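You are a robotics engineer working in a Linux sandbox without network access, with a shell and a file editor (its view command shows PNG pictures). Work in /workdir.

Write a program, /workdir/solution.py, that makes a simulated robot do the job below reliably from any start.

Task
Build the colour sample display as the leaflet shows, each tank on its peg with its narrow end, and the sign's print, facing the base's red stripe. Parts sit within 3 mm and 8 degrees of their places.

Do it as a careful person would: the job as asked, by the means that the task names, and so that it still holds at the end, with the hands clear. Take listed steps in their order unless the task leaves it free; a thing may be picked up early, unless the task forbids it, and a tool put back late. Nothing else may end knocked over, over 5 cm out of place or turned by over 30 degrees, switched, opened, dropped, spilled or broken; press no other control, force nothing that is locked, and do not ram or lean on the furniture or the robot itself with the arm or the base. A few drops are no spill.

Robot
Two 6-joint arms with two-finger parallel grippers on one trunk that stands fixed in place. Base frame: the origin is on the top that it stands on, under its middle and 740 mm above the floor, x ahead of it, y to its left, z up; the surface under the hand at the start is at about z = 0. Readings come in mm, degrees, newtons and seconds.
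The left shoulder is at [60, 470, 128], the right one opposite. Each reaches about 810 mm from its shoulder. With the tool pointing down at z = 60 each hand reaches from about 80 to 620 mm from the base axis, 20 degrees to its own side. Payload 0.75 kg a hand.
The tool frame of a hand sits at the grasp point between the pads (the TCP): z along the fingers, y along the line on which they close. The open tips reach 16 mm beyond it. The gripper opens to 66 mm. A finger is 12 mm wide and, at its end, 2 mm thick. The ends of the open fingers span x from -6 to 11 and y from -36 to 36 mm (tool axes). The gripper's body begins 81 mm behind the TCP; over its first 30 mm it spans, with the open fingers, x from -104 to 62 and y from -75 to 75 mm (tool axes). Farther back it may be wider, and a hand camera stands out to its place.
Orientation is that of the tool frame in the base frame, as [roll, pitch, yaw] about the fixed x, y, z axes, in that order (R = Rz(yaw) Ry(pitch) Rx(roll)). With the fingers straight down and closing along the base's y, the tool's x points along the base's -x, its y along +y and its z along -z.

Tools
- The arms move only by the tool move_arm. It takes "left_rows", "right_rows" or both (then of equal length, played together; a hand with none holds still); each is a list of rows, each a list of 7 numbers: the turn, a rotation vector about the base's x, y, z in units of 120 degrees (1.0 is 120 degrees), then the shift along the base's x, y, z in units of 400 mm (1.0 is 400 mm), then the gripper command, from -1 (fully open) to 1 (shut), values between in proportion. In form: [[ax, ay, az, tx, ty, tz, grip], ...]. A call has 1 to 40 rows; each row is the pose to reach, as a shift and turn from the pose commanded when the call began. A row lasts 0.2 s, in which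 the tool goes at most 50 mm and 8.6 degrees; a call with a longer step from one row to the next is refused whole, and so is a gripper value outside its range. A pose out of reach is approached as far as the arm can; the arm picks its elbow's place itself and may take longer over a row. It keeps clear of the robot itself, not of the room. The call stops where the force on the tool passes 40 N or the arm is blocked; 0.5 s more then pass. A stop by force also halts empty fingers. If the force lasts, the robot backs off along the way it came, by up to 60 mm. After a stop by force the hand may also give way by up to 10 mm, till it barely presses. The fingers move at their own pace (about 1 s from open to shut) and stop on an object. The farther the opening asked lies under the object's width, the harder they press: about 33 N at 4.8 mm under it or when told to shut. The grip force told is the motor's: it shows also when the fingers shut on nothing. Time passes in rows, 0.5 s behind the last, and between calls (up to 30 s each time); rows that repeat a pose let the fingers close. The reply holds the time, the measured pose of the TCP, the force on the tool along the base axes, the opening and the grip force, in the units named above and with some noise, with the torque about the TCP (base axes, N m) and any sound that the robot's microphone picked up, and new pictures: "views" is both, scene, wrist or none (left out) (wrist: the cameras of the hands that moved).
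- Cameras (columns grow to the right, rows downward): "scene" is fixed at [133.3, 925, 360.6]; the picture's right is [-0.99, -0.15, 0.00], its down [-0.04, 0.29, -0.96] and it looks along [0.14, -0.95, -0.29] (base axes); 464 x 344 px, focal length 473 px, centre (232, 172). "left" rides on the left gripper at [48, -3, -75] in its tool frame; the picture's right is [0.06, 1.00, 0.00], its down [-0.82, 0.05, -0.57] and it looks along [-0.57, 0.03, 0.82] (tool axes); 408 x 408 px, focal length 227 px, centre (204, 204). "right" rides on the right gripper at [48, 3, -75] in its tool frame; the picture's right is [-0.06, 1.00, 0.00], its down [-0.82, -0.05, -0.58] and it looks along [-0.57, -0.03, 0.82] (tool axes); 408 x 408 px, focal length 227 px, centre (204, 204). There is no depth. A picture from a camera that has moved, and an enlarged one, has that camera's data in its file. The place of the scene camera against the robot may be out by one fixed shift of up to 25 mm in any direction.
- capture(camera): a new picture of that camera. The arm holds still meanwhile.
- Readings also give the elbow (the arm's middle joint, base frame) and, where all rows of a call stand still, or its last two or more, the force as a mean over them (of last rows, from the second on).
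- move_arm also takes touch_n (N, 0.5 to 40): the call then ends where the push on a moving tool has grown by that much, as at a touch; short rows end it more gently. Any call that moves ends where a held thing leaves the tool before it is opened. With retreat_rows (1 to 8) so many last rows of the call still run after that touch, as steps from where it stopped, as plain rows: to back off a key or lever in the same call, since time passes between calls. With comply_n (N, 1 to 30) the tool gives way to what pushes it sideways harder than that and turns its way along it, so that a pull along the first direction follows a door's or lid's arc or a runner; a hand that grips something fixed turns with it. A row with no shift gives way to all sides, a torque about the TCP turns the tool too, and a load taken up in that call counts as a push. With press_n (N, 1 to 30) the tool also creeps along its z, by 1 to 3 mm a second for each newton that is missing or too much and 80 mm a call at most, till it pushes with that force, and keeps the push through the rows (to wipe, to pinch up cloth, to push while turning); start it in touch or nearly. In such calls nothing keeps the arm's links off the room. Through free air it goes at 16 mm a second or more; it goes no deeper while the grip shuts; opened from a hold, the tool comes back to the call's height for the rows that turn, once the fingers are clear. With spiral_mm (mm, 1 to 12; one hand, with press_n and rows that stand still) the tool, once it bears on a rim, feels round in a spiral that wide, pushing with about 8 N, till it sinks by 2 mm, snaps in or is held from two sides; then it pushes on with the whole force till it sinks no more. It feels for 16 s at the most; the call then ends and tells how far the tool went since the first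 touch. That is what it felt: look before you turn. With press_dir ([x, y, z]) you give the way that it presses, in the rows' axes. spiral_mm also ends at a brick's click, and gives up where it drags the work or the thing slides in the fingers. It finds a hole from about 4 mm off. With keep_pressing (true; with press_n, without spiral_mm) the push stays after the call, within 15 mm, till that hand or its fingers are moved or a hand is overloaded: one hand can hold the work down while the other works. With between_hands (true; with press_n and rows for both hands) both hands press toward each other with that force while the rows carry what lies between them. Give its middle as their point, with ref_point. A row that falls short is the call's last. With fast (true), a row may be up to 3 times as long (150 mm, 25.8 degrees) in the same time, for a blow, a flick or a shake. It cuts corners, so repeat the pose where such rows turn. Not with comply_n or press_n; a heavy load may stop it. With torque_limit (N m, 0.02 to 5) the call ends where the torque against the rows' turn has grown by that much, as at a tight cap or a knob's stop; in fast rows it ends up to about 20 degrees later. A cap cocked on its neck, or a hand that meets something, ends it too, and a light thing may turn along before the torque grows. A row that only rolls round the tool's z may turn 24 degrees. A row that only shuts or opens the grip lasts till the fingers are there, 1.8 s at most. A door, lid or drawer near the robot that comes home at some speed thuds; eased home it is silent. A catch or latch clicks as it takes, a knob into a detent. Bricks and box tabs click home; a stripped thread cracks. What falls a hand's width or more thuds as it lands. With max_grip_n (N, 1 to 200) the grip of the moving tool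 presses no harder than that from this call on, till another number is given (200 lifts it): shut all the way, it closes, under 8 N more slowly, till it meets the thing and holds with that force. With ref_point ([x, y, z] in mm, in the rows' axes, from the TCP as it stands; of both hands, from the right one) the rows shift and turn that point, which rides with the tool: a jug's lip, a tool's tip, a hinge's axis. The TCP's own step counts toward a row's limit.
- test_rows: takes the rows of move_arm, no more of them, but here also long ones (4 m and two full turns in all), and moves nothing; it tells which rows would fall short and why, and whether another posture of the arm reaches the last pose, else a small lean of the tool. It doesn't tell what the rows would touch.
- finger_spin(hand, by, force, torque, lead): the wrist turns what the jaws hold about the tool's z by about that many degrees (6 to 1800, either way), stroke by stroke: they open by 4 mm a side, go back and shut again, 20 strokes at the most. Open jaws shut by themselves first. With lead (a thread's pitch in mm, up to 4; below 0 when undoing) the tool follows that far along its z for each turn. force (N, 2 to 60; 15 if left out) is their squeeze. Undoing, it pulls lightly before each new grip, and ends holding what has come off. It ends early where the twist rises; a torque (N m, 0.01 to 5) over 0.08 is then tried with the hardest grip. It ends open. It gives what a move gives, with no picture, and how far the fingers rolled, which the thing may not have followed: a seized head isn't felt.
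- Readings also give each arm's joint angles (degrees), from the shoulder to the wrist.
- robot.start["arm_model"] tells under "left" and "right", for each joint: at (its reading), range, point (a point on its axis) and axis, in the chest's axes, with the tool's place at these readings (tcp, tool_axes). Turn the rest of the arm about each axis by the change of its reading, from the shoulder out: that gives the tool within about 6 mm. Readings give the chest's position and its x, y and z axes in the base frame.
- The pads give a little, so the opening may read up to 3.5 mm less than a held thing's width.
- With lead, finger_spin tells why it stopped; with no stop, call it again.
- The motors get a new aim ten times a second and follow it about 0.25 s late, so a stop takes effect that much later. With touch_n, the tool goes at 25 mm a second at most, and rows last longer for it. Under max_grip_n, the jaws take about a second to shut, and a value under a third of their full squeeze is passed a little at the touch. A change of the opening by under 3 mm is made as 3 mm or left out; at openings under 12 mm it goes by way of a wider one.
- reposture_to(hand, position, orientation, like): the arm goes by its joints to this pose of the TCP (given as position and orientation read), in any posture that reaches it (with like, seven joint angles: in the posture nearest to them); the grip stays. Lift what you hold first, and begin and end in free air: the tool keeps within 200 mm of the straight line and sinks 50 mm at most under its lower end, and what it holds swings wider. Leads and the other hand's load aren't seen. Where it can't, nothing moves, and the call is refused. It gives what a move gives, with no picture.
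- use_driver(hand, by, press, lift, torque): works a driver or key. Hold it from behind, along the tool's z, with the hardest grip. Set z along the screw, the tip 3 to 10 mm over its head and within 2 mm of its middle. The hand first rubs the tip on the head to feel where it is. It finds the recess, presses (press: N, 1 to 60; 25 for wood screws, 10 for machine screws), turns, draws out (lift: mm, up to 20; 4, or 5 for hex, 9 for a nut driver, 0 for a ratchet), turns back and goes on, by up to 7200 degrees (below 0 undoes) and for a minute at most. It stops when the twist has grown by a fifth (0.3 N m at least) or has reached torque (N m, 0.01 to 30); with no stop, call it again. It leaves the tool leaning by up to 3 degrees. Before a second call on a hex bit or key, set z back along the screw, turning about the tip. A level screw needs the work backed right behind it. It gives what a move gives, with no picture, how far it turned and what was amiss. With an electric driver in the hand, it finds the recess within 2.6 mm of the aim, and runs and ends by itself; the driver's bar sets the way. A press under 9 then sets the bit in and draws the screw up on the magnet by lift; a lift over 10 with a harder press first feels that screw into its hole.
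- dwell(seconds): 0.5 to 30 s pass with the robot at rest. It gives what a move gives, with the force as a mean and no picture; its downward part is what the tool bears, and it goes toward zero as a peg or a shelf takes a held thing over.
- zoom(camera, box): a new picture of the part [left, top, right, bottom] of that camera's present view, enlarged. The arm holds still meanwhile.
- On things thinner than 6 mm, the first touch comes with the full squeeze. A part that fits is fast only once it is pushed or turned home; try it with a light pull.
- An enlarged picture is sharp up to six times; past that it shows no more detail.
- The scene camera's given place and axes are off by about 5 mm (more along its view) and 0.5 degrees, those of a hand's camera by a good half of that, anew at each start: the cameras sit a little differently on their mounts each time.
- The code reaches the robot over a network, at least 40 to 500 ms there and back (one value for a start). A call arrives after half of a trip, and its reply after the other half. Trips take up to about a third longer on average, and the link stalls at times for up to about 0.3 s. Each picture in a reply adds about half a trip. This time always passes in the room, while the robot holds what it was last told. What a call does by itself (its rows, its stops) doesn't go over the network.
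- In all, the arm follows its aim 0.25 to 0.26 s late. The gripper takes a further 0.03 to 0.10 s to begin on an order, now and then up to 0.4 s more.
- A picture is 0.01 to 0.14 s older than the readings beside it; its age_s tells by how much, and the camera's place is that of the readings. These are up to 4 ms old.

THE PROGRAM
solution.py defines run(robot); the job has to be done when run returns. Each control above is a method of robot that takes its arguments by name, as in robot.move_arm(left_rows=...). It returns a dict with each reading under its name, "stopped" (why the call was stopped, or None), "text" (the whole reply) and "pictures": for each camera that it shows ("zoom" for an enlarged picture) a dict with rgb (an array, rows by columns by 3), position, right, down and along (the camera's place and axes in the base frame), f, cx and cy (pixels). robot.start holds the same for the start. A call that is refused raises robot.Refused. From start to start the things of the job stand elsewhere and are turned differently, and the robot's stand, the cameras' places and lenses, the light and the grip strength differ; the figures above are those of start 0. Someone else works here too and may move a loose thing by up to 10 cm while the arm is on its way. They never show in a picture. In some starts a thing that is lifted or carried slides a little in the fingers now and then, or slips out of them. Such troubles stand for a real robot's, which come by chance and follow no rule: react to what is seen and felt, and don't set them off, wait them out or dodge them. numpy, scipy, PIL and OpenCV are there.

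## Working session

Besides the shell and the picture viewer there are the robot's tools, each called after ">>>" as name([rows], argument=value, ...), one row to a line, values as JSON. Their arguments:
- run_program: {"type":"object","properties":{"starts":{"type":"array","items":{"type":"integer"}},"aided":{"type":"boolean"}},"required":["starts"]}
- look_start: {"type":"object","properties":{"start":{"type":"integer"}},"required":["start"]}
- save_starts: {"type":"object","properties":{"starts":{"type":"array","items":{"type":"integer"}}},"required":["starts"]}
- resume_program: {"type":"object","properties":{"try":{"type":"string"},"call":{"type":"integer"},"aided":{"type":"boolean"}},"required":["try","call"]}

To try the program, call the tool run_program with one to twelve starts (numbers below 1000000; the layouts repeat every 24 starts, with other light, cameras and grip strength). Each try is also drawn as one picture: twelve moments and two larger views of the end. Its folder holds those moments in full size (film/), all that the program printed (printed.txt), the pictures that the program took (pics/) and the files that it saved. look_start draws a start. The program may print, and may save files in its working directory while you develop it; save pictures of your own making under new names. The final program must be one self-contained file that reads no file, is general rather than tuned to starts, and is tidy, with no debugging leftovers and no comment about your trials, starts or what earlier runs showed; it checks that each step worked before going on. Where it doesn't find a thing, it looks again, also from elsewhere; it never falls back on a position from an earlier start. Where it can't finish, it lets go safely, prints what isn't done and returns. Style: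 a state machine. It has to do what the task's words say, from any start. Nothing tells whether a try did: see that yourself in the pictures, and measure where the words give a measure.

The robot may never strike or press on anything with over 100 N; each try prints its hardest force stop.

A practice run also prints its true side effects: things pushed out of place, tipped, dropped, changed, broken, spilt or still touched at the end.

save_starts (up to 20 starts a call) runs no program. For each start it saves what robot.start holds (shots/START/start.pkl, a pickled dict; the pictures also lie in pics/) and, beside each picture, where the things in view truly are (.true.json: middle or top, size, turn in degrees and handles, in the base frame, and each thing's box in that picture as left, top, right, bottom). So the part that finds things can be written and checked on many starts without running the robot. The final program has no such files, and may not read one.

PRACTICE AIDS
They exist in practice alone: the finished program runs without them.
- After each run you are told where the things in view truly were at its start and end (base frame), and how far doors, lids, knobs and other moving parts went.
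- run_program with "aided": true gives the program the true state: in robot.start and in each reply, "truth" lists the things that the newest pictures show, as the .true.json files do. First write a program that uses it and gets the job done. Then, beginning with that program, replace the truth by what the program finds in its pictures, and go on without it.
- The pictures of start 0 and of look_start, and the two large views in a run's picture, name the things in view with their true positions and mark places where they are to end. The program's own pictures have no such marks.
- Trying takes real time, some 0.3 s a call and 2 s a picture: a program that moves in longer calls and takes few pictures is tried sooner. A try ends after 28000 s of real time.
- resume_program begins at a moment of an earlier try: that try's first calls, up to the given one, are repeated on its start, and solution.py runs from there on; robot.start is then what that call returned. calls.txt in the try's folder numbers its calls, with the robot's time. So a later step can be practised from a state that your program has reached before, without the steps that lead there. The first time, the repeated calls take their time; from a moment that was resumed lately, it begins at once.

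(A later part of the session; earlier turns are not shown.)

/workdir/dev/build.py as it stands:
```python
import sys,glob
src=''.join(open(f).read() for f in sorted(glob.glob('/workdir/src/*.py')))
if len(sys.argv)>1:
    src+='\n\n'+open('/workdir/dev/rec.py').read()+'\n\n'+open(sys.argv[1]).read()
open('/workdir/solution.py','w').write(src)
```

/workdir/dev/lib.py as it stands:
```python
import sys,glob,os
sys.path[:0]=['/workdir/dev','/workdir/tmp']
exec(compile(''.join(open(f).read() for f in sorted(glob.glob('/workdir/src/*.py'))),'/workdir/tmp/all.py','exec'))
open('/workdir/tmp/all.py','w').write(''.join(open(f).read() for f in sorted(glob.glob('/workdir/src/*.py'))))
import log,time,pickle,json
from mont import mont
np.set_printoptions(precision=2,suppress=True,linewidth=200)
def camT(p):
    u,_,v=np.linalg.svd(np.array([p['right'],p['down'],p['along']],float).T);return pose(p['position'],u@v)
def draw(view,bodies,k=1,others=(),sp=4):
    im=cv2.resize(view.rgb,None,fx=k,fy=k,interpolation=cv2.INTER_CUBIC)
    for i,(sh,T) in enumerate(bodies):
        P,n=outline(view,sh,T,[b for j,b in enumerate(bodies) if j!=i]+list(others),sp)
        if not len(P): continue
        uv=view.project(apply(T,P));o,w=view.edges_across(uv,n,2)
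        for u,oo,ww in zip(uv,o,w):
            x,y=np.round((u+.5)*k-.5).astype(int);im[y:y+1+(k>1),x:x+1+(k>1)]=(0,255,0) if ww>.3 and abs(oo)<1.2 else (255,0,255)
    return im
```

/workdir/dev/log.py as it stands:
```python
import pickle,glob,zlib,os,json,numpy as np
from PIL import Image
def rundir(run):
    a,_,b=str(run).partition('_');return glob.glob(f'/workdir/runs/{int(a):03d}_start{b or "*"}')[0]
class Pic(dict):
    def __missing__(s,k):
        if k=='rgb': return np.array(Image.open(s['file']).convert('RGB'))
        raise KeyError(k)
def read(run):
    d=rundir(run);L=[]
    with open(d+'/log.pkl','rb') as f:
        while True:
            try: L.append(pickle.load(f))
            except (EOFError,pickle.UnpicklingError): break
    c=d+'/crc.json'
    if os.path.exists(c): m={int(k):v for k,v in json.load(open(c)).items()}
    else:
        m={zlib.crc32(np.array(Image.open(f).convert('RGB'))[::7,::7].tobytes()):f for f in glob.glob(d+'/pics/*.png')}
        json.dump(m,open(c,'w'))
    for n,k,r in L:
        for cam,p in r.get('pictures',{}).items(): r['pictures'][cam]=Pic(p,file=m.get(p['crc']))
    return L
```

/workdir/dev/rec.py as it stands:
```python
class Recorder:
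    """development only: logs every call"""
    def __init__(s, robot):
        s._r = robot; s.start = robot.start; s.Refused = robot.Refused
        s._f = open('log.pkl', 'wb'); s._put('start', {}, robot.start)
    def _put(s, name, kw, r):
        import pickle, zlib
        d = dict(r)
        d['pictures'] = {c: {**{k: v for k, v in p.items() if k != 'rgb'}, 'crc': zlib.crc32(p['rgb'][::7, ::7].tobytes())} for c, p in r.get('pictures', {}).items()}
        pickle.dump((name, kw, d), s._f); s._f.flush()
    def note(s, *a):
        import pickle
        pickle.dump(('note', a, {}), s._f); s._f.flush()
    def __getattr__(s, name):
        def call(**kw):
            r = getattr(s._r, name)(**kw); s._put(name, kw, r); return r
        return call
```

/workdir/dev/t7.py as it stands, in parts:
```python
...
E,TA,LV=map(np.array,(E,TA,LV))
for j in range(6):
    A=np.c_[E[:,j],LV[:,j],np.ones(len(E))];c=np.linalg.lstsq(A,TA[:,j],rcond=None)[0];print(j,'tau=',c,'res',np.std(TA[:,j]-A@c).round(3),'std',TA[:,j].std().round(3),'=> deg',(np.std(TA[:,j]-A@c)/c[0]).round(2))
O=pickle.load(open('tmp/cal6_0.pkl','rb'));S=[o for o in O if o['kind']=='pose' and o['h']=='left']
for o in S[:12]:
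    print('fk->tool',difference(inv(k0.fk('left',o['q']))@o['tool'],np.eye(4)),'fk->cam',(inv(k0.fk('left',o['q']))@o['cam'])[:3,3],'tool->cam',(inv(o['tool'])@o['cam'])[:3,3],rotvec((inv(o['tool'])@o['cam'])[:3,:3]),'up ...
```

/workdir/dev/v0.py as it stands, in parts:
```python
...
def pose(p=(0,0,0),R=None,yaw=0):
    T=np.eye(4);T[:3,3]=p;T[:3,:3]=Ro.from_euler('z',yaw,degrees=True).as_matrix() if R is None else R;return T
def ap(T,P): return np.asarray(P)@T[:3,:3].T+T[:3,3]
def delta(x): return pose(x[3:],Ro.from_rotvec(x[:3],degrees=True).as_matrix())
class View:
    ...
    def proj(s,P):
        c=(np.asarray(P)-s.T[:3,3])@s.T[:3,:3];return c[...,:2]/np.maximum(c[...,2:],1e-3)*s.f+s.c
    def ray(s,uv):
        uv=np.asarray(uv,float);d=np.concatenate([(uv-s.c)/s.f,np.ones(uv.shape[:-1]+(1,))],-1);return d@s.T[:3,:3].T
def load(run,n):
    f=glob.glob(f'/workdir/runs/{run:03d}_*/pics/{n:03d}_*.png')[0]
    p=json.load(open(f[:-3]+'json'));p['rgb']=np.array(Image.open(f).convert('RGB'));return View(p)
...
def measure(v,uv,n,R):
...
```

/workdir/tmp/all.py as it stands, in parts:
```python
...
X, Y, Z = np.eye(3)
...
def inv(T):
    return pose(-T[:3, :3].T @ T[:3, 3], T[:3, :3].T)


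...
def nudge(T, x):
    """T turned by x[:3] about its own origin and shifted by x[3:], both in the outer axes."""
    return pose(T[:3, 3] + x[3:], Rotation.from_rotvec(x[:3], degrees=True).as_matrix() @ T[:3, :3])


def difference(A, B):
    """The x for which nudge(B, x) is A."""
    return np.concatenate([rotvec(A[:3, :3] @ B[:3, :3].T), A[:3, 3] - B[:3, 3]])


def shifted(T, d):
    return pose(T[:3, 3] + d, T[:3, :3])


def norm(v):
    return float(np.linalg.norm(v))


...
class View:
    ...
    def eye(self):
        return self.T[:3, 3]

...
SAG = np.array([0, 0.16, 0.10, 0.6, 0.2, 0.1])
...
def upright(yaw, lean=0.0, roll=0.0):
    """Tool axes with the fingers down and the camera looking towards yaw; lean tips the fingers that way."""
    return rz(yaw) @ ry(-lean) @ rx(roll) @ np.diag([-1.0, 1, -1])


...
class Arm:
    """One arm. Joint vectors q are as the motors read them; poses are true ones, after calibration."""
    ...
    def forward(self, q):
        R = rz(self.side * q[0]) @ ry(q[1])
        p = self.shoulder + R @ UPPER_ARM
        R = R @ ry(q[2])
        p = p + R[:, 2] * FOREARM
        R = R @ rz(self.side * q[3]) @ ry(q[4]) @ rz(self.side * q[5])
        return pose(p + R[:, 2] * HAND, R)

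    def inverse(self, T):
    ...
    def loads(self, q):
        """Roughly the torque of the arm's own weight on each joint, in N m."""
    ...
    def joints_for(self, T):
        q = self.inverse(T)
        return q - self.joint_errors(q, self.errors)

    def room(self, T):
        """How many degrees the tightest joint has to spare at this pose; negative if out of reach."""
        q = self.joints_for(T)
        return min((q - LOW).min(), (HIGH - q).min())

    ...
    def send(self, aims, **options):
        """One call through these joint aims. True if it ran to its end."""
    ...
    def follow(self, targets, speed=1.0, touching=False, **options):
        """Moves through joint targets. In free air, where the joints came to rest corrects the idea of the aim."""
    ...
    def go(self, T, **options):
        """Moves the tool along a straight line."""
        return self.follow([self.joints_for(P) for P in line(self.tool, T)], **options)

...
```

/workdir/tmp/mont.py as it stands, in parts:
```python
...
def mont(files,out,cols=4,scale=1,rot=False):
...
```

View /workdir/tmp/m.png

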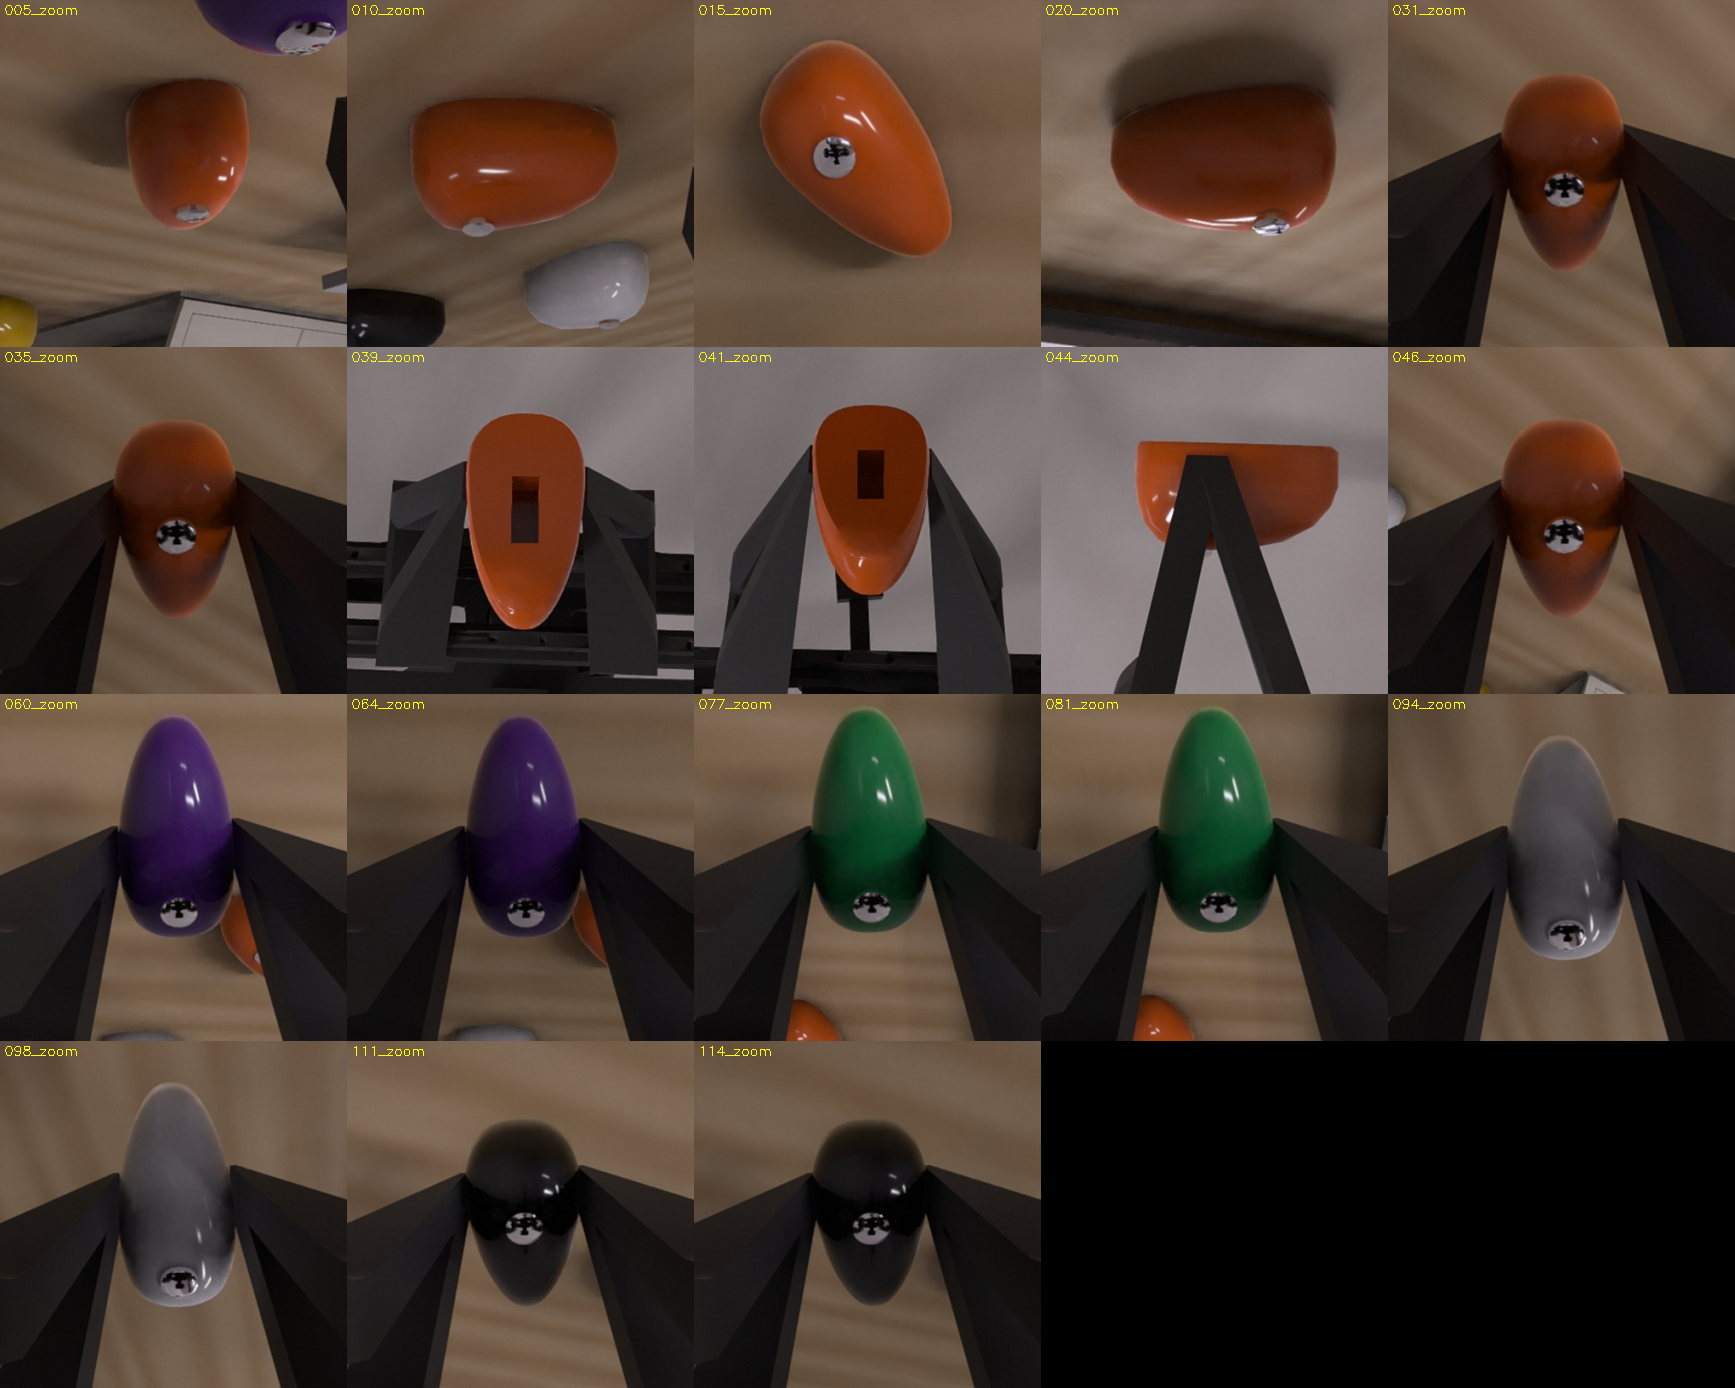

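```bash
cd /workdir && cat > dev/g_tank.py <<'E'
import sys;sys.path[:0]=['dev','tmp']
from v0 import *
from mont import mont
import log
Lg=log.read('9_0');Z={int(r['pictures']['zoom']['file'].split('/')[-1][:3]):Lg[i-1][1] for i,(n,k,r) in enumerate(Lg) if n=='zoom'}
ZS=np.array([0,2,6,11,16,20,23,25,26.2])
def pts(rings,ex,n=48):
    th=np.arange(n)/n*2*np.pi;c,s=np.cos(th),np.sin(th);out=[]
    e=np.where(c>0,ex[0],ex[1]);ey=np.where(c>0,ex[2],ex[3])
    for z,(y0,yc,y1,w) in zip(ZS,rings):
        out.append(np.stack([w*np.sign(s)*abs(s)**e,yc+np.where(c>0,y1-yc,y0-yc)*abs(c)**ey,z+0*c],1))
    return np.vstack(out)
D=np.stack([np.cos(np.arange(90)*np.pi/45),np.sin(np.arange(90)*np.pi/45)],1)
obs=[]
for n in (5,10,15,20,39,41,44):
    v=load(9,n);v.T=Z[n][2];im=cv2.GaussianBlur(v.rgb.astype(np.float32),(0,0),.7)
    m=((im[...,1]<(.7 if n<30 else .8)*im[...,0])&(im[...,2]<.8*im[...,0])).astype(np.uint8)
    m=cv2.morphologyEx(m,cv2.MORPH_OPEN,np.ones((3,3)))
    k,lab,st,ce=cv2.connectedComponentsWithStats(m);keep=[i for i in range(1,k) if st[i,4]>1500 and np.linalg.norm(ce[i]-200)<130]
    yx=np.argwhere(np.isin(lab,keep))[:,::-1];h=(yx@D.T).max(0)+.5+(.7 if n<30 else 0)
    T=pose((364,-290,0),yaw=129) if n<30 else Z[n][5]@np.linalg.inv(pose((0,6,19),Ro.from_euler('z',-90,degrees=True).as_matrix()@np.diag([-1,1,-1.])))
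    obs.append((v,T,h,n))
r0=np.array([(-25,9,25,13.5),(-26,9,26,14.3),(-26,9,26,14.5),(-25,9,26,14),(-22,9,24,12.5),(-16,9,22,10.5),(-10,9,20,8),(-2,9,17,5),(5,9,13,2)],float)
def f(x):
    rings=x[:36].reshape(9,4);P=pts(rings,x[36:40]);r=[]
    for i,(v,T,h,n) in enumerate(obs):
        d=x[40+6*i:][:6];r+=[(v.proj(ap(T@delta(d),P))@D.T).max(0)-h,d*[2,2,1,.7,.7,1.5]]
    r+=[np.diff(rings[:,1])*2,((rings-r0)*.1).ravel(),[(rings[:,0].min()+26)*20,(rings[:,2].max()-26)*20]]
    return np.concatenate(r)
r=least_squares(f,np.r_[r0.ravel(),.8,1,.8,1,np.zeros(42)],loss='soft_l1',max_nfev=40)
print(np.c_[ZS,r.x[:36].reshape(9,4)],r.x[36:40],r.x[40:].reshape(-1,6),np.median(abs(r.fun)))
P=pts(r.x[:36].reshape(9,4),r.x[36:40]);out=[]
def onplane(v,T,uv,z):
    Ti=np.linalg.inv(T);e=ap(Ti,v.T[:3,3]);d=v.ray(uv)@Ti[:3,:3].T;return e+d*((z-e[2])/d[...,2:])
for i,(v,T,h,n) in enumerate(obs):
    T=T@delta(r.x[40+6*i:][:6]);uv=v.proj(ap(T,P));im=v.rgb.copy()
    for u in uv[ConvexHull(uv).vertices]: cv2.circle(im,tuple(np.round(u).astype(int)),1,(0,255,0),-1)
    out.append(im)
    if n==39: print('socket',onplane(v,T,np.array([(512,477),(538.5,477),(538.5,543),(511,543)])/.85-[347/.85,347/.85],0))
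    if n==15:
        for z in (26,27): print('cap',onplane(v,T,np.array([(834.5,157.5),(813.5,157.5),(855.5,157.5)])/.85-[694/.85,0],z))
    if n==10: print('cap',[onplane(v,T,np.array([(478.5,229),(462,229),(495,229)])/.85-[347/.85,0],z) for z in(26,27)])
mont(out,'tmp/m.png',4)
E
python3 dev/g_tank.py
cat > tmp/q.py <<'E'
exec(open('/workdir/dev/lib.py').read())
rows=[]
for run in ('8_0','9_0','6_0','6_24','7_0'):
    Lg=log.read(run)
    class Rb: start=Lg[0][2]
    for nm in('left','right'):
        a=Arm(Rb,nm);C=a.forward(a.aim);qa=a.aim;q=a.q;d=np.zeros(6)
        for n,k,r in Lg:
            if n=='move_arm' and k.get(nm+'_rows'):
                w=np.array(k[nm+'_rows'][-1]);C=nudge(C,np.r_[w[:3]*120,w[3:6]*400]);a.read(r);qb=a.inverse(C)
                if r['stopped'] or any('out of reach' in x for x in r): break
                dq=a.q-q
                for j in range(6):
                    if d[j] and abs(dq[j])>.05 and abs(dq).max()<6: rows.append((j,np.sign(dq[j])!=d[j],abs(dq[j]),(qb[j]-qa[j]-dq[j])*np.sign(dq[j]),abs(a.loads(a.q)[j]),nm=='left'))
                d=np.where(abs(dq)>.05,np.sign(dq),0 if abs(dq).max()>6 else d*(abs(qb-qa)<.05));qa,q=qb,a.q
rows=np.array(rows,float)
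import matplotlib;matplotlib.use('Agg')
E
python3 - <<'E'
s=open('/workdir/tmp/q.py').read().replace("import matplotlib;matplotlib.use('Agg')","""for j in range(6):
    for rev in (0,1):
        m=rows[(rows[:,0]==j)&(rows[:,1]==rev)]
        if len(m)<3: continue
        A=np.c_[np.ones(len(m)),m[:,4]+1e-6*np.random.rand(len(m))*0];c=np.linalg.lstsq(A,m[:,3],rcond=None)[0]
        print(j,rev,len(m),'mean',m[:,3].mean().round(2),'sd',m[:,3].std().round(2),'fit',c,(m[:,3]-A@c).std().round(2),'load',np.percentile(m[:,4],[5,50,95]),'pct',np.percentile(m[:,3],[10,50,90]))
""");open('/workdir/tmp/q.py','w').write(s)
E
python3 tmp/q.py
```

```text
[[  0.   -24.52   4.1   25.72  14.59]
 [  2.   -26.48   5.98  26.22  12.49]
 [  6.   -25.93   8.24  25.67  13.78]
 [ 11.   -26.48  10.66  26.21  14.77]
 [ 16.   -24.74  10.09  25.38   7.52]
 [ 20.   -17.11  10.8   23.81  12.81]
 [ 23.   -17.1   10.73  21.73   9.08]
 [ 25.    -9.31  10.37  19.45   8.6 ]
 [ 26.2    0.55  10.33  13.39   0.8 ]] [0.76 0.67 0.66 1.2 ] [[  1.24  -1.03   2.44   2.65   3.73   1.07]
 [ -0.08   0.21   0.04  -0.57   1.52  -1.4 ]
 [  2.93  -2.28  -2.57   0.51   1.15  -1.62]
 [  0.95  -2.32   0.78   0.87   2.23  -1.46]
 [ -0.18   0.22   0.42   0.04  -9.3  -25.18]
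 [-26.42   0.16   0.97   0.04 -18.08 -10.4 ]
 [  1.05  -0.33  -1.83  -4.32   1.63  -1.32]] 0.6887102526728981
cap [array([[-5.5 ,  9.5 , 26.  ],
       [-4.95, 13.74, 26.  ],
       [-6.06,  5.25, 26.  ]]), array([[-3.13,  9.59, 27.  ],
       [-2.59, 13.77, 27.  ],
       [-3.67,  5.4 , 27.  ]])]
cap [[ 0.21 10.55 26.  ]
 [-3.01 13.22 26.  ]
 [ 3.42  7.88 26.  ]]
cap [[ 0.49 10.84 27.  ]
 [-2.7  13.5  27.  ]
 [ 3.68  8.19 27.  ]]
socket [[ 2.94 10.24  0.  ]
 [-2.92 10.58 -0.  ]
 [-3.69 -4.41  0.  ]
 [ 2.22 -4.74  0.  ]]
0 0 40 mean -0.02 sd 0.19 fit [-0.02  0.  ] 0.19 load [0. 0. 0.] pct [-0.23 -0.03  0.22]
0 1 16 mean 0.19 sd 0.24 fit [0.19 0.  ] 0.24 load [0. 0. 0.] pct [-0.07  0.18  0.48]
1 0 65 mean -0.06 sd 0.22 fit [-0.38  0.05] 0.21 load [3.86 6.85 8.39] pct [-0.31 -0.06  0.16]
1 1 64 mean 0.42 sd 0.51 fit [ 1.35 -0.14] 0.45 load [3.77 6.87 8.4 ] pct [-0.1   0.41  1.03]
2 0 134 mean -0.07 sd 0.25 fit [ 0.15 -0.06] 0.25 load [2.97 3.84 4.01] pct [-0.32 -0.07  0.2 ]
2 1 122 mean 0.53 sd 0.66 fit [-1.95  0.64] 0.64 load [3.36 3.9  4.  ] pct [-0.12  0.36  1.5 ]
3 0 82 mean -0.07 sd 0.16 fit [-0.06 -0.27] 0.16 load [0.01 0.02 0.06] pct [-0.23 -0.07  0.1 ]
3 1 94 mean -0.04 sd 0.15 fit [-0.14  3.12] 0.14 load [0.01 0.03 0.05] pct [-0.16 -0.08  0.15]
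4 0 153 mean -0.07 sd 0.21 fit [-0.03 -0.65] 0.21 load [0.05 0.07 0.1 ] pct [-0.28 -0.11  0.23]
4 1 177 mean 0.05 sd 0.32 fit [ 0.44 -5.65] 0.31 load [0.05 0.07 0.1 ] pct [-0.25 -0.09  0.58]
5 0 65 mean -0.14 sd 0.26 fit [-0.2  37.95] 0.26 load [0. 0. 0.] pct [-0.42 -0.12  0.2 ]
5 1 79 mean 0.12 sd 0.29 fit [-0.   75.41] 0.28 load [0. 0. 0.] pct [-0.13 -0.01  0.5 ]/workdir/dev/g_tank.py:11: RuntimeWarning: divide by zero encountered in power
  out.append(np.stack([w*np.sign(s)*abs(s)**e,yc+np.where(c>0,y1-yc,y0-yc)*abs(c)**ey,z+0*c],1))
/workdir/dev/g_tank.py:11: RuntimeWarning: invalid value encountered in multiply
  out.append(np.stack([w*np.sign(s)*abs(s)**e,yc+np.where(c>0,y1-yc,y0-yc)*abs(c)**ey,z+0*c],1))
```

View /workdir/tmp/m.png

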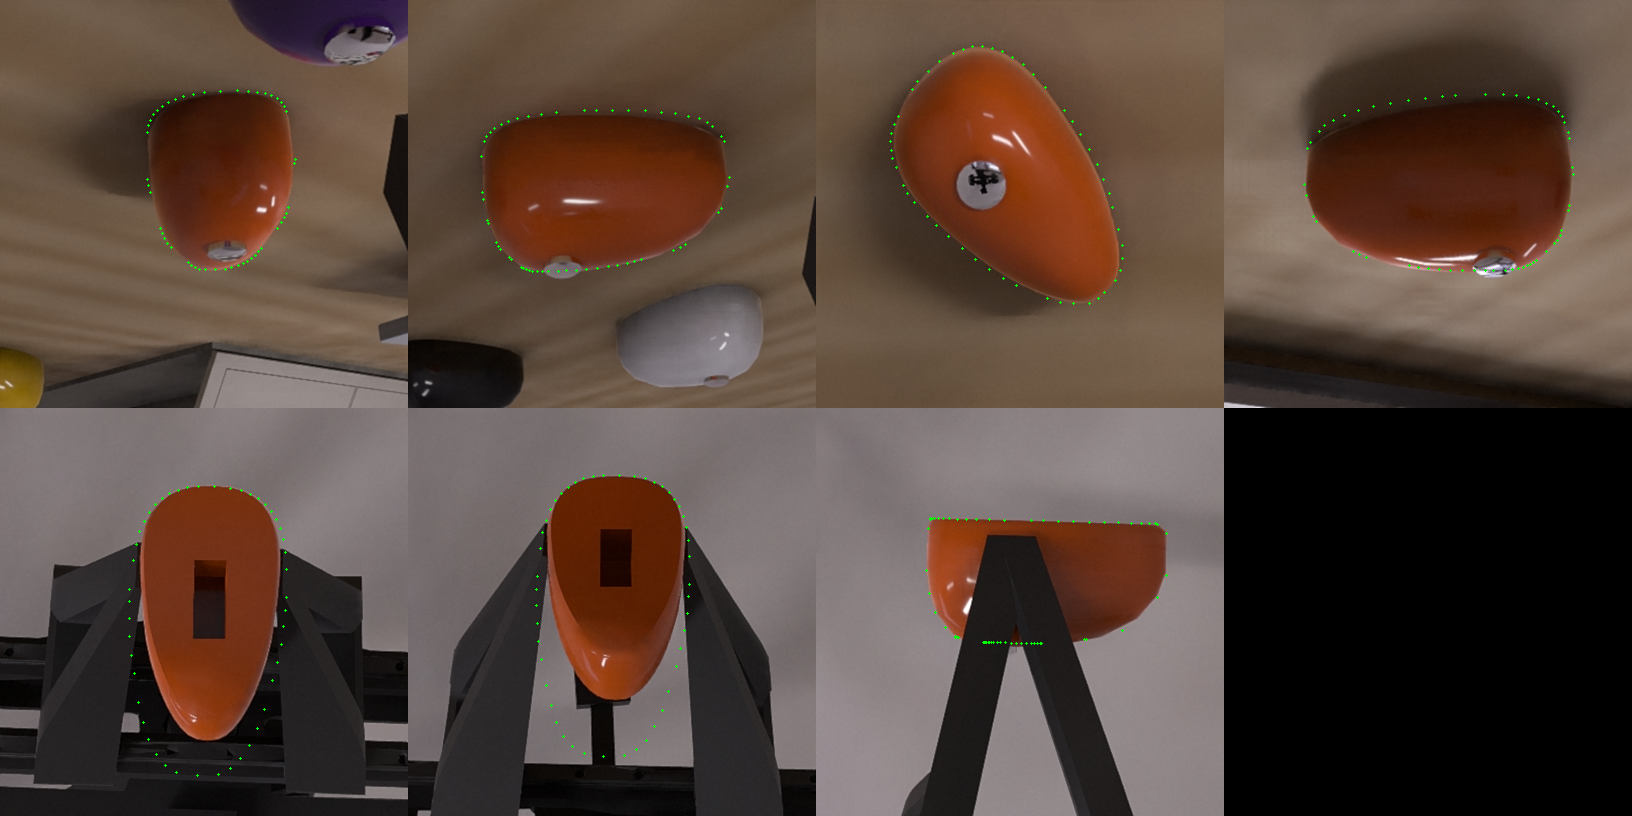

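```bash
cd /workdir && cat > dev/g_tank.py <<'E'
import sys;sys.path[:0]=['dev','tmp']
from v0 import *
from mont import mont
import log
Lg=log.read('9_0');Z={int(r['pictures']['zoom']['file'].split('/')[-1][:3]):Lg[i-1][1] for i,(n,k,r) in enumerate(Lg) if n=='zoom'}
def pts(p,n=64):
    """superellipsoid egg: plan outline scaled ring by ring"""
    w,yc,eb,ef,ef2,H,z0,ez,ezb,ezf,yt,b=p
    th=(np.arange(n)+.5)/n*2*np.pi;c,s=np.cos(th),np.sin(th);out=[]
    x=w*np.sign(s)*abs(s)**np.where(c>0,eb,ef);y=np.where(c>0,26-yc,-26-yc)*abs(c)**np.where(c>0,eb,ef2)
    out.append(np.stack([x*(1-b/w),(yc+y)*(1-b/26),0*c],1))
    for a in (0,.25,.45,.65,.85,1.05,1.25,1.42):
        k=np.cos(a)
        out.append(np.stack([x*k**ez,yc+y*k**np.where(c>0,ezb,ezf)+(yt-yc)*(1-k),z0+(H-z0)*np.sin(a)+0*c],1))
    return np.vstack(out)
obs=[]
for n in (5,10,15,20,39,41,44,31,60,77,94,111):
    v=load(9,n);v.T=Z[n][2]
    fl,y,z={60:(90,6,22),77:(90,6,22),94:(90,2,19),111:(-90,10,25)}.get(n,(-90,6,19))
    T=pose((364,-290,0),yaw=129) if n<30 else Z[n][5]@np.linalg.inv(pose((0,y,z),Ro.from_euler('z',fl,degrees=True).as_matrix()@np.diag([-1,1,-1.])))
    obs.append([v,T,n,np.zeros(6)])
p0=np.array([14.5,9,.75,.95,1,26,5,.6,.4,.7,9,.7]);p=p0.copy()
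def sil(v,T,P):
    uv=v.proj(ap(T,P));h=ConvexHull(uv).vertices;a,b=h,np.roll(h,-1);L=np.linalg.norm(uv[b]-uv[a],axis=1);s=np.r_[0,np.cumsum(L)]
    t=np.arange(0,s[-1],5);i=np.searchsorted(s,t,'right')-1;f=(t-s[i])/L[i];d=(uv[b]-uv[a])[i]/L[i,None]
    return a[i],b[i],f[:,None],np.stack([d[:,1],-d[:,0]],1)
for R in (20,14,10,6,4,3,3,2):
    M=[]
    for v,T,n,d in obs:
        P=pts(p);a,b,f,nn=sil(v,T@delta(d),P);uv=v.proj(ap(T@delta(d),P[a]*(1-f)+P[b]*f));o,g=measure(v,uv,nn,R);k=g>2.5
        M.append((nn[k],((uv+nn*o[:,None])*nn).sum(1)[k]))
    def fn(x):
        P=pts(x[:12]);r=[(x[:12]-p0)*[1,.5,5,5,5,1,.5,5,5,5,.5,2]*(1 if R<8 else 10)]
        for i,(v,T,n,_) in enumerate(obs):
            d=x[12+6*i:][:6];r+=[(v.proj(ap(T@delta(d),P))@M[i][0].T).max(0)-M[i][1],d*[3,3,2,2,2,3]]
        return np.concatenate(r)
    sp=np.zeros((len(fn(np.r_[p,np.zeros(72)])),84));sp[:,:12]=1;o=12
    for i in range(12): m=len(M[i][1])+6;sp[o:o+m,12+6*i:18+6*i]=1;o+=m
    r=least_squares(fn,np.r_[p,np.concatenate([o[3] for o in obs])],loss='soft_l1',f_scale=R/5,max_nfev=15,jac_sparsity=sp,x_scale=np.r_[[1,1,.05,.05,.05,1,1,.05,.05,.05,1,.3],np.ones(72)])
    p=r.x[:12]
    for i,o in enumerate(obs): o[3]=r.x[12+6*i:][:6]
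    print(R,p,np.median(abs(r.fun)))
print(r.x[12:].reshape(-1,6))
P=pts(p);out=[]
def onplane(v,T,uv,z):
    Ti=np.linalg.inv(T);e=ap(Ti,v.T[:3,3]);d=v.ray(uv)@Ti[:3,:3].T;return e+d*((z-e[2])/d[...,2:])
for i,(v,T,n,d) in enumerate(obs):
    T=T@delta(d);a,b,f,nn=sil(v,T,P);im=v.rgb.copy()
    for u in v.proj(ap(T,P[a]*(1-f)+P[b]*f)): im[int(u[1]+.5),int(u[0]+.5)]=(0,255,0)
    out.append(im)
    if n==39: print('socket',onplane(v,T,np.array([(512,477),(538.5,477),(538.5,543),(511,543)])/.85-[347/.85,347/.85],0))
    for m,uv in ((15,[(834.5-694,157.5),(813.5-694,157.5),(855.5-694,157.5)]),(10,[(478.5-347,229),(462-347,229),(495-347,229)]),(60,[(179,912-694),(161,912-694),(197,912-694)]),(111,[(524-347,1228-1041),(505-347,1228-1041),(543-347,1228-1041)])):
        if n==m: print('cap',n,*[onplane(v,T,np.array(uv)/.85,z).ravel() for z in(26,27)])
mont(out,'tmp/m.png',4)
E
python3 dev/g_tank.py
cat > tmp/q.py <<'E'
exec(open('/workdir/dev/lib.py').read())
for run,nm,t0,t1 in (('8_0','right',85,106),('8_0','left',50,62),('9_0','right',75,100)):
    Lg=log.read(run)
    class Rb: start=Lg[0][2]
    a=Arm(Rb,nm);C=a.forward(a.aim);qa=a.aim;q=a.q;print(run,nm)
    for n,k,r in Lg:
        if n=='move_arm' and k.get(nm+'_rows'):
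            w=np.array(k[nm+'_rows'][-1]);C=nudge(C,np.r_[w[:3]*120,w[3:6]*400]);a.read(r);qb=a.inverse(C)
            if t0<r['time']<t1: print(len(k[nm+'_rows']),'daim',qb-qa,'dq',a.q-q,'res',qb-a.q+SAG*a.loads(a.q))
            qa,q=qb,a.q
E
python3 tmp/q.py
```

```text
20 [14.8   8.96  0.76  0.97  1.19 25.68  6.34  0.69  0.57  0.7   8.83  0.64] 0.806673147344469
14 [14.79  8.92  0.78  0.96  1.21 25.59  6.42  0.63  0.52  0.69  8.93  0.66] 0.5875755821078954
10 [14.77  9.1   0.8   0.96  1.19 25.7   6.55  0.61  0.51  0.67  9.01  0.57] 0.5186275499971771
6 [14.78  8.72  0.8   0.94  1.23 25.92  6.56  0.61  0.73  0.59 11.85  0.57] 0.4244522749317241
4 [14.79  8.51  0.8   0.94  1.24 26.03  6.63  0.62  0.76  0.59 12.09  0.55] 0.3859147332643075
3 [14.78  8.56  0.8   0.94  1.24 26.19  6.57  0.61  0.76  0.6  11.89  0.59] 0.36647061657194513
3 [14.79  8.53  0.8   0.93  1.24 26.23  6.64  0.63  0.74  0.62 11.44  0.56] 0.3380648011444549
2 [14.8   8.51  0.8   0.93  1.25 26.28  6.65  0.64  0.74  0.63 11.26  0.6 ] 0.3201291775753816
[[-0.29  0.4   1.03  2.66  0.41  0.3 ]
 [-0.14  0.18 -1.29  0.04  1.28 -0.3 ]
 [ 0.06 -0.   -1.12  1.15  1.76  2.37]
 [-2.92  0.03  0.   -0.25  1.59 -0.16]
 [-0.04 -0.19 -2.08 -0.35  1.54 -2.22]
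 [-1.07 -0.03 -1.51 -0.59  3.3   0.07]
 [ 0.73  0.01 -0.03 -0.33  1.34 -1.07]
 [-0.09 -0.02 -1.16  0.33  1.73 -0.19]
 [ 0.06 -0.06 -0.95 -0.78 -0.65 -0.05]
 [ 0.07 -0.01 -0.14 -0.55 -2.17 -0.01]
 [-0.06  0.22 -0.32 -0.86 -1.32  1.7 ]
 [-1.58  0.04 -0.48  0.57  2.79  0.44]]
cap 10 [-3.75  9.73 26.   -3.31 13.91 26.   -4.19  5.53 26.  ] [-1.37  9.87 27.   -0.95 13.99 27.   -1.81  5.73 27.  ]
cap 15 [-0.34  9.41 26.   -3.41 12.09 26.    2.73  6.73 26.  ] [-0.1   9.64 27.   -3.14 12.3  27.    2.95  6.97 27.  ]
socket [[ 3.22  8.46  0.  ]
 [-3.22  8.54  0.  ]
 [-3.33 -7.91  0.  ]
 [ 3.14 -7.97  0.  ]]
cap 60 [-0.28 11.18 26.    3.84 11.02 26.   -4.4  11.35 26.  ] [-0.27 10.44 27.    3.79 10.28 27.   -4.33 10.6  27.  ]
cap 111 [ 0.11  8.64 26.   -4.16  8.84 26.    4.38  8.43 26.  ] [ 0.11  9.23 27.   -4.11  9.43 27.    4.32  9.03 27.  ]
8_0 right
14 daim [  7.42   1.73  -3.43 -51.2   10.66 119.58] dq [  7.14   0.98  -2.8  -50.21  10.68 118.45] res [ 0.55  0.34 -0.46 -0.18  0.05  0.65]
4 daim [ -0.15   5.7    8.05   0.1  -13.28  -0.48] dq [  0.19   6.18   6.76  -0.24 -12.89   0.61] res [ 0.21 -0.09  0.79  0.15 -0.34 -0.44]
2 daim [-0.29 -1.83  0.13  0.36  0.05 -1.  ] dq [-0.05 -0.84  0.37  0.4  -0.03 -1.09] res [-0.02 -1.09  0.55  0.11 -0.26 -0.35]
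2 daim [ 0.14  1.61 -0.9  -0.51  0.04  1.14] dq [ 0.04  0.37 -0.01 -0.45 -0.19  0.71] res [ 0.08  0.15 -0.35  0.05 -0.03  0.08]
2 daim [-0.11 -1.6   0.01  0.46  0.2  -1.03] dq [-0.09 -0.81 -0.06  0.37  0.05 -0.91] res [ 0.06 -0.66 -0.27  0.14  0.12 -0.05]
2 daim [ 0.23  1.82  0.24 -0.46  0.1   1.23] dq [ 0.36  0.93  0.02 -0.65 -0.13  1.65] res [-0.07  0.25 -0.06  0.33  0.34 -0.46]
2 daim [-0.71 -1.67 -0.09  0.59  0.25 -1.4 ] dq [-0.07 -0.78 -0.02  0.57  0.57 -1.32] res [-0.7  -0.65 -0.12  0.35  0.02 -0.55]
4 daim [-0.04  7.38  4.1  -0.27 -9.56  0.9 ] dq [-0.31  6.3   3.81  0.15 -9.66  0.21] res [-0.43  0.48  0.11 -0.08  0.12  0.15]
2 daim [ 0.53 -1.58 -1.25 -0.19  0.44  0.11] dq [ 0.05 -0.71 -0.29 -0.29  0.33  0.44] res [ 0.06 -0.39 -0.84  0.03  0.23 -0.18]
2 daim [-0.12  1.79 -0.09  0.21 -0.26 -1.05] dq [ 0.01  0.65 -0.14  0.26 -0.39 -1.27] res [-0.07  0.75 -0.8  -0.02  0.36  0.04]
2 daim [-0.04 -1.42  0.23 -0.4   0.44  1.36] dq [-0.05 -0.05 -0.21 -0.33  0.71  1.08] res [-0.06 -0.63 -0.36 -0.09  0.09  0.32]
2 daim [ 0.13  0.28  0.94  0.36 -0.51 -0.96] dq [ 0.07 -0.06  0.34 -0.13 -0.46 -0.13] res [ 0.   -0.29  0.24  0.39  0.05 -0.51]
2 daim [-0.18  0.36 -1.09  0.22  0.31  0.47] dq [-0.04  0.03 -0.14  0.75  0.08 -0.47] res [-0.14  0.05 -0.7  -0.15  0.28  0.43]
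1 daim [0. 0. 0. 0. 0. 0.] dq [-0.07 -0.04 -0.03  0.06 -0.06  0.08] res [-0.07  0.1  -0.68 -0.21  0.34  0.34]
8_0 left
4 daim [-0.01  3.71  6.67  0.2  -8.83  0.11] dq [-0.43  3.23  6.21  0.11 -8.72 -0.54] res [-0.43  0.01  0.2   0.21  0.35 -0.02]
2 daim [ 0.63 -1.9   0.12 -0.15  0.02  0.93] dq [-0.07 -1.09  0.27 -0.02 -0.13  0.93] res [ 0.26 -0.81  0.05  0.08  0.51 -0.02]
2 daim [ 0.23  1.65 -0.5  -0.12  0.17 -1.16] dq [ 0.21  0.74 -0.05 -0.09  0.34 -0.74] res [ 0.28  0.1  -0.4   0.05  0.34 -0.44]
2 daim [-0.24 -1.73  0.19  0.1  -0.43  1.02] dq [ 0.03 -0.78  0.02 -0.11 -0.15  0.36] res [ 0.01 -0.86 -0.23  0.26  0.06  0.22]
2 daim [-0.08  1.66 -0.07  0.18 -0.12 -0.97] dq [-0.07  0.63  0.02  0.33 -0.53 -0.6 ] res [-0.01  0.17 -0.32  0.1   0.47 -0.14]
2 daim [ 0.18 -1.65 -0.11 -0.47  0.52  1.14] dq [ 0.01 -0.51 -0.05 -0.34  0.93  0.66] res [ 0.17 -0.98 -0.39 -0.03  0.06  0.33]
4 daim [ -0.12   6.07   7.13   0.25 -11.84  -0.72] dq [  0.14   5.08   6.46   0.   -11.75  -0.01] res [-0.1   0.05  0.26  0.23 -0.04 -0.38]
1 daim [0. 0. 0. 0. 0. 0.] dq [ 0.1   0.09  0.18 -0.23 -0.28  0.31] res [-0.21 -0.04  0.08  0.46  0.24 -0.69]
9_0 right
1 daim [ 0.19 -0.4  -0.62 -0.55  1.23  1.23] dq [-0.06 -0.31 -0.71 -0.59  1.38  0.74] res [ 0.22 -0.69 -0.68  0.11  0.39  0.42]
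5 daim [  0.03   9.06   6.04   0.4  -12.9   -0.63] dq [  0.04   8.15   4.8    0.12 -12.63   0.09] res [ 0.2   0.29  0.5   0.38  0.12 -0.3 ]
1 daim [0. 0. 0. 0. 0. 0.] dq [-0.01 -0.04  0.07  0.   -0.26 -0.01] res [ 0.21  0.33  0.42  0.38  0.38 -0.29]
4 daim [ -0.05 -10.79  -7.68  -0.1   16.19   0.19] dq [-0.   -9.74 -6.78  0.33 16.48 -0.13] res [ 0.17 -0.8  -0.41 -0.04  0.1   0.03]
4 daim [23.34 -1.72  2.9  -0.42 -0.42 22.82] dq [23.22 -2.27  2.36 -0.57 -0.3  22.89] res [ 0.28 -0.3   0.13  0.13 -0.03 -0.04]
3 daim [ -0.23   7.94   4.95   0.49 -11.28  -1.34] dq [ -0.04   7.35   5.15   0.49 -11.78  -1.4 ] res [ 0.09  0.34 -0.13  0.12  0.46  0.03]
2 daim [ 0.16  2.11  1.1  -0.39 -3.49  1.19] dq [ 0.09  1.88  0.84 -0.06 -3.    0.36] res [ 0.16  0.58  0.12 -0.21 -0.02  0.86]
2 daim [-0.22  0.63  0.31 -0.02 -1.07  0.12] dq [-0.    0.91  0.27 -0.42 -1.16  0.71] res [-0.06  0.31  0.16  0.18  0.07  0.26]
1 daim [0. 0. 0. 0. 0. 0.] dq [ 0.01  0.02  0.03 -0.01 -0.04  0.61] res [-0.07  0.29  0.12  0.19  0.11 -0.35]
3 daim [-0.04 -3.9  -2.2   0.5   3.78 -1.13] dq [-0.03 -2.96 -1.35  0.33  3.65 -0.72] res [-0.08 -0.67 -0.71  0.36  0.24 -0.76]
3 daim [-0.11 -4.46 -3.26 -0.18  7.93 -0.16] dq [-0.01 -4.36 -3.16  0.03  7.45 -0.64] res [-0.18 -0.8  -0.78  0.16  0.73 -0.29]
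```

View /workdir/tmp/m.png

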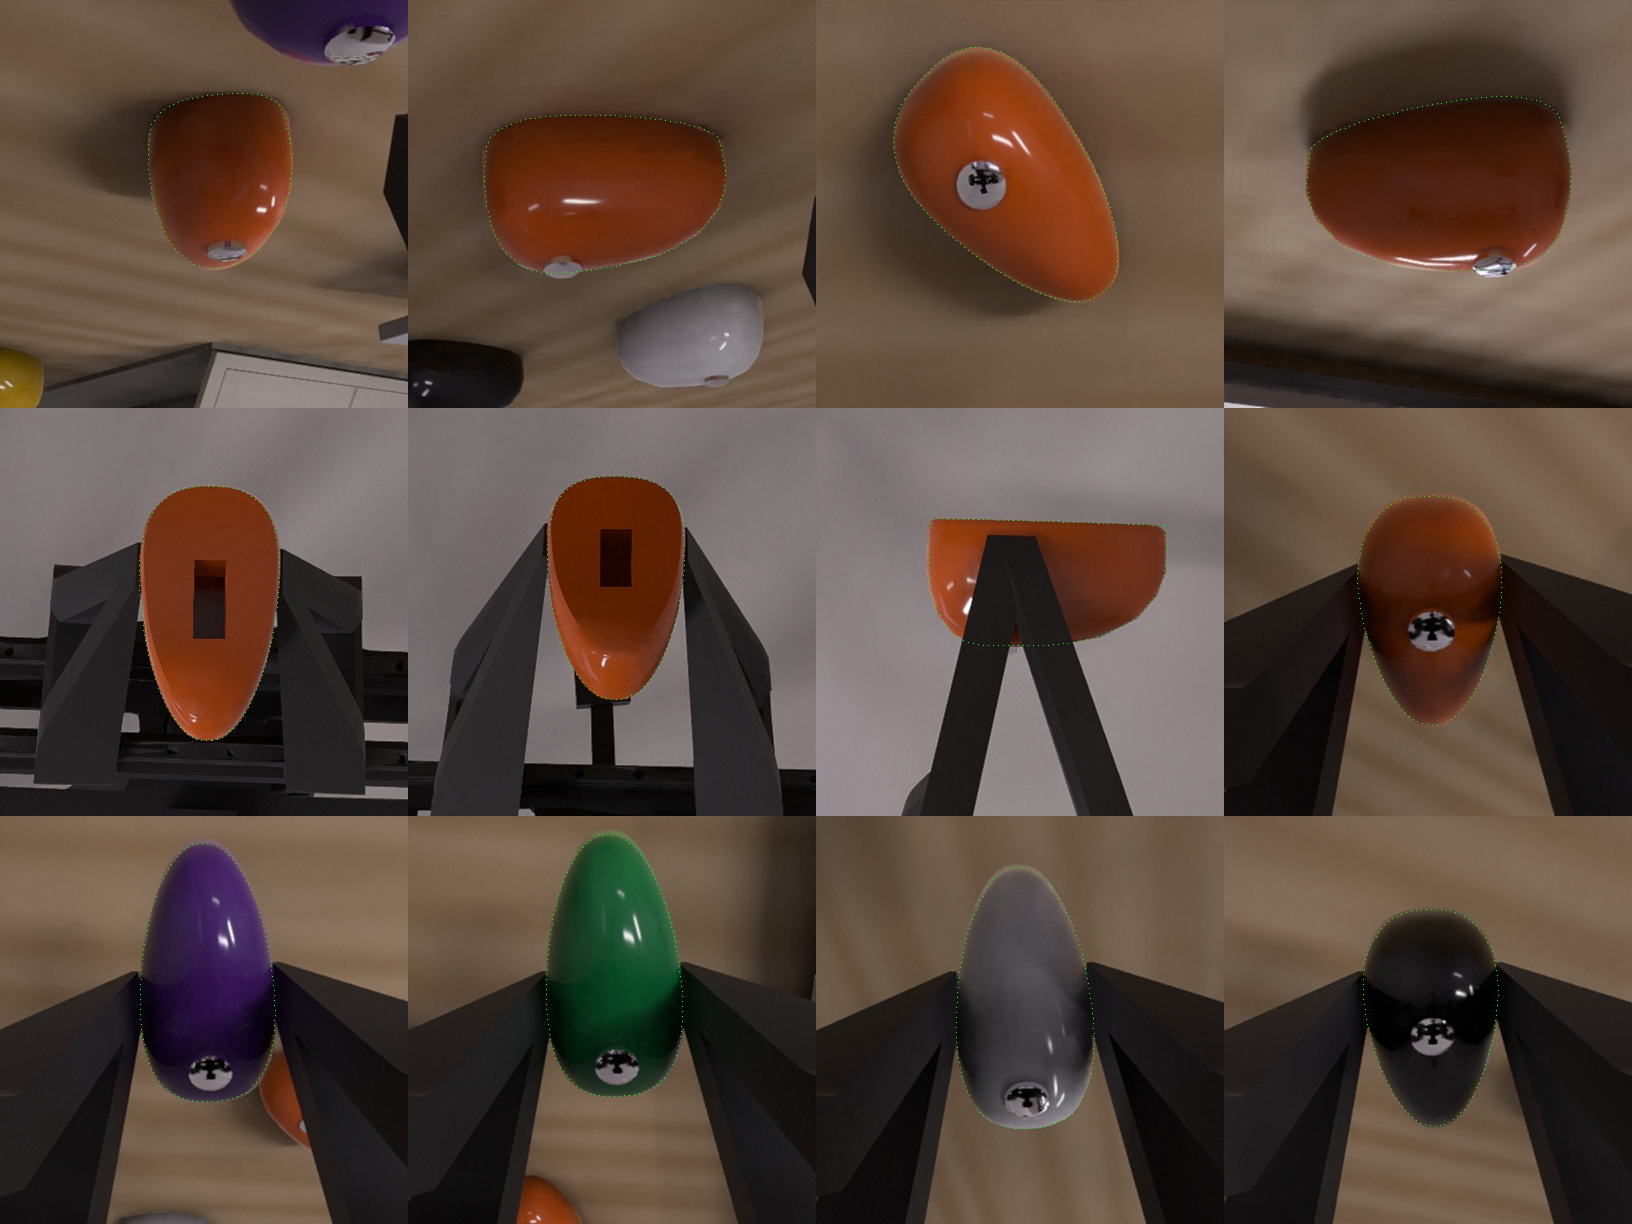

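```bash
cd /workdir && cat > dev/x3.py <<'E'
import time,os
np.set_printoptions(precision=2,suppress=True,linewidth=200)
def step(a,T,F,rows,dead,turnw):
    x=difference(T,a.tool)
    J=np.array([difference(a.forward(a.q+d*.01),a.forward(a.q))/.01 for d in np.eye(6)]).T
    w=np.r_[[turnw]*3,1,1,.5]
    free=np.ones(6,bool)
    for _ in range(3):
        dq=np.zeros(6)
        if free.any():
            A=J[:,free]*w[:,None];dq[free]=np.linalg.solve(A.T@A+.3*np.eye(free.sum()),A.T@(w*x))
        free&=~((dq*a.slack<0)&(abs(dq)*np.linalg.norm(J*w[:,None],axis=0)<dead))
    dq*=free
    d=dq+np.sign(dq)*np.maximum(F-a.slack*np.sign(dq),0)
    q=a.q;a.send([a.aim+d*(k+1)/rows for k in range(rows)])
    a.slack=np.clip(a.slack+d-(a.q-q),-F*1.2,F*1.2)
def run(robot):
    robot=Recorder(robot);t=time.time();v=int(os.getcwd().split('start')[-1])
    rng=np.random.default_rng(v)
    a=Arm(robot,'right');F=np.array([.17,.42,.4,.05,.08,.15])
    rows,dead,turnw,Fk,st=[(1,.5,1.5,1,2),(3,.5,1.5,1,2),(2,.0,4,1,2),(2,.8,.8,1,2),(2,.5,1.5,.5,2),(2,.5,1.5,1,3.5)][v%6];out=[]
    for n in range(14):
        while True:
            G=pose([rng.uniform(200,420),rng.uniform(-250,-60),rng.uniform(170,200)],upright(rng.uniform(-180,180),rng.uniform(-15,15)))
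            if a.room(G)>8 and a.room(shifted(G,[0,0,50]))>8: break
        a.follow([a.joints_for(shifted(G,[0,0,45]))]);q=a.q;a.go(shifted(G,[0,0,12]),speed=.4)
        a.slack=F*Fk*np.clip((a.q-q)/.3,-1,1)
        G=shifted(G,np.r_[rng.normal(0,1,2),0]);tr=[]
        for k in range(14):
            e=difference(a.tool,G);tr.append(e[3:])
            lat=norm(e[3:5])
            if e[5]<1.2 and lat<.7: break
            h=max(e[5]-max(st,e[5]*.4),0 if lat<1 else 2) if e[5]>1.2 else e[5]-.3
            step(a,shifted(G,[0,0,h]),F*Fk,rows,dead,turnw)
        step(a,shifted(G,[0,0,-3.5]),F*Fk,rows,dead,turnw);e2=difference(a.tool,G)
        robot.note('trace',tr,e2)
        out.append((k,lat,norm(e[:3]),norm(e2[3:5]),e2[5]))
    out=np.array(out);print(v,'calls',out[:,0].mean(),out[:,0].max(),'rot',out[:,2].mean().round(2),'after',np.sort(out[:,3]),'z',out[:,4].std().round(2),round(time.time()-t))
E
python3 dev/build.py dev/x3.py
```

```text
(no output)
```

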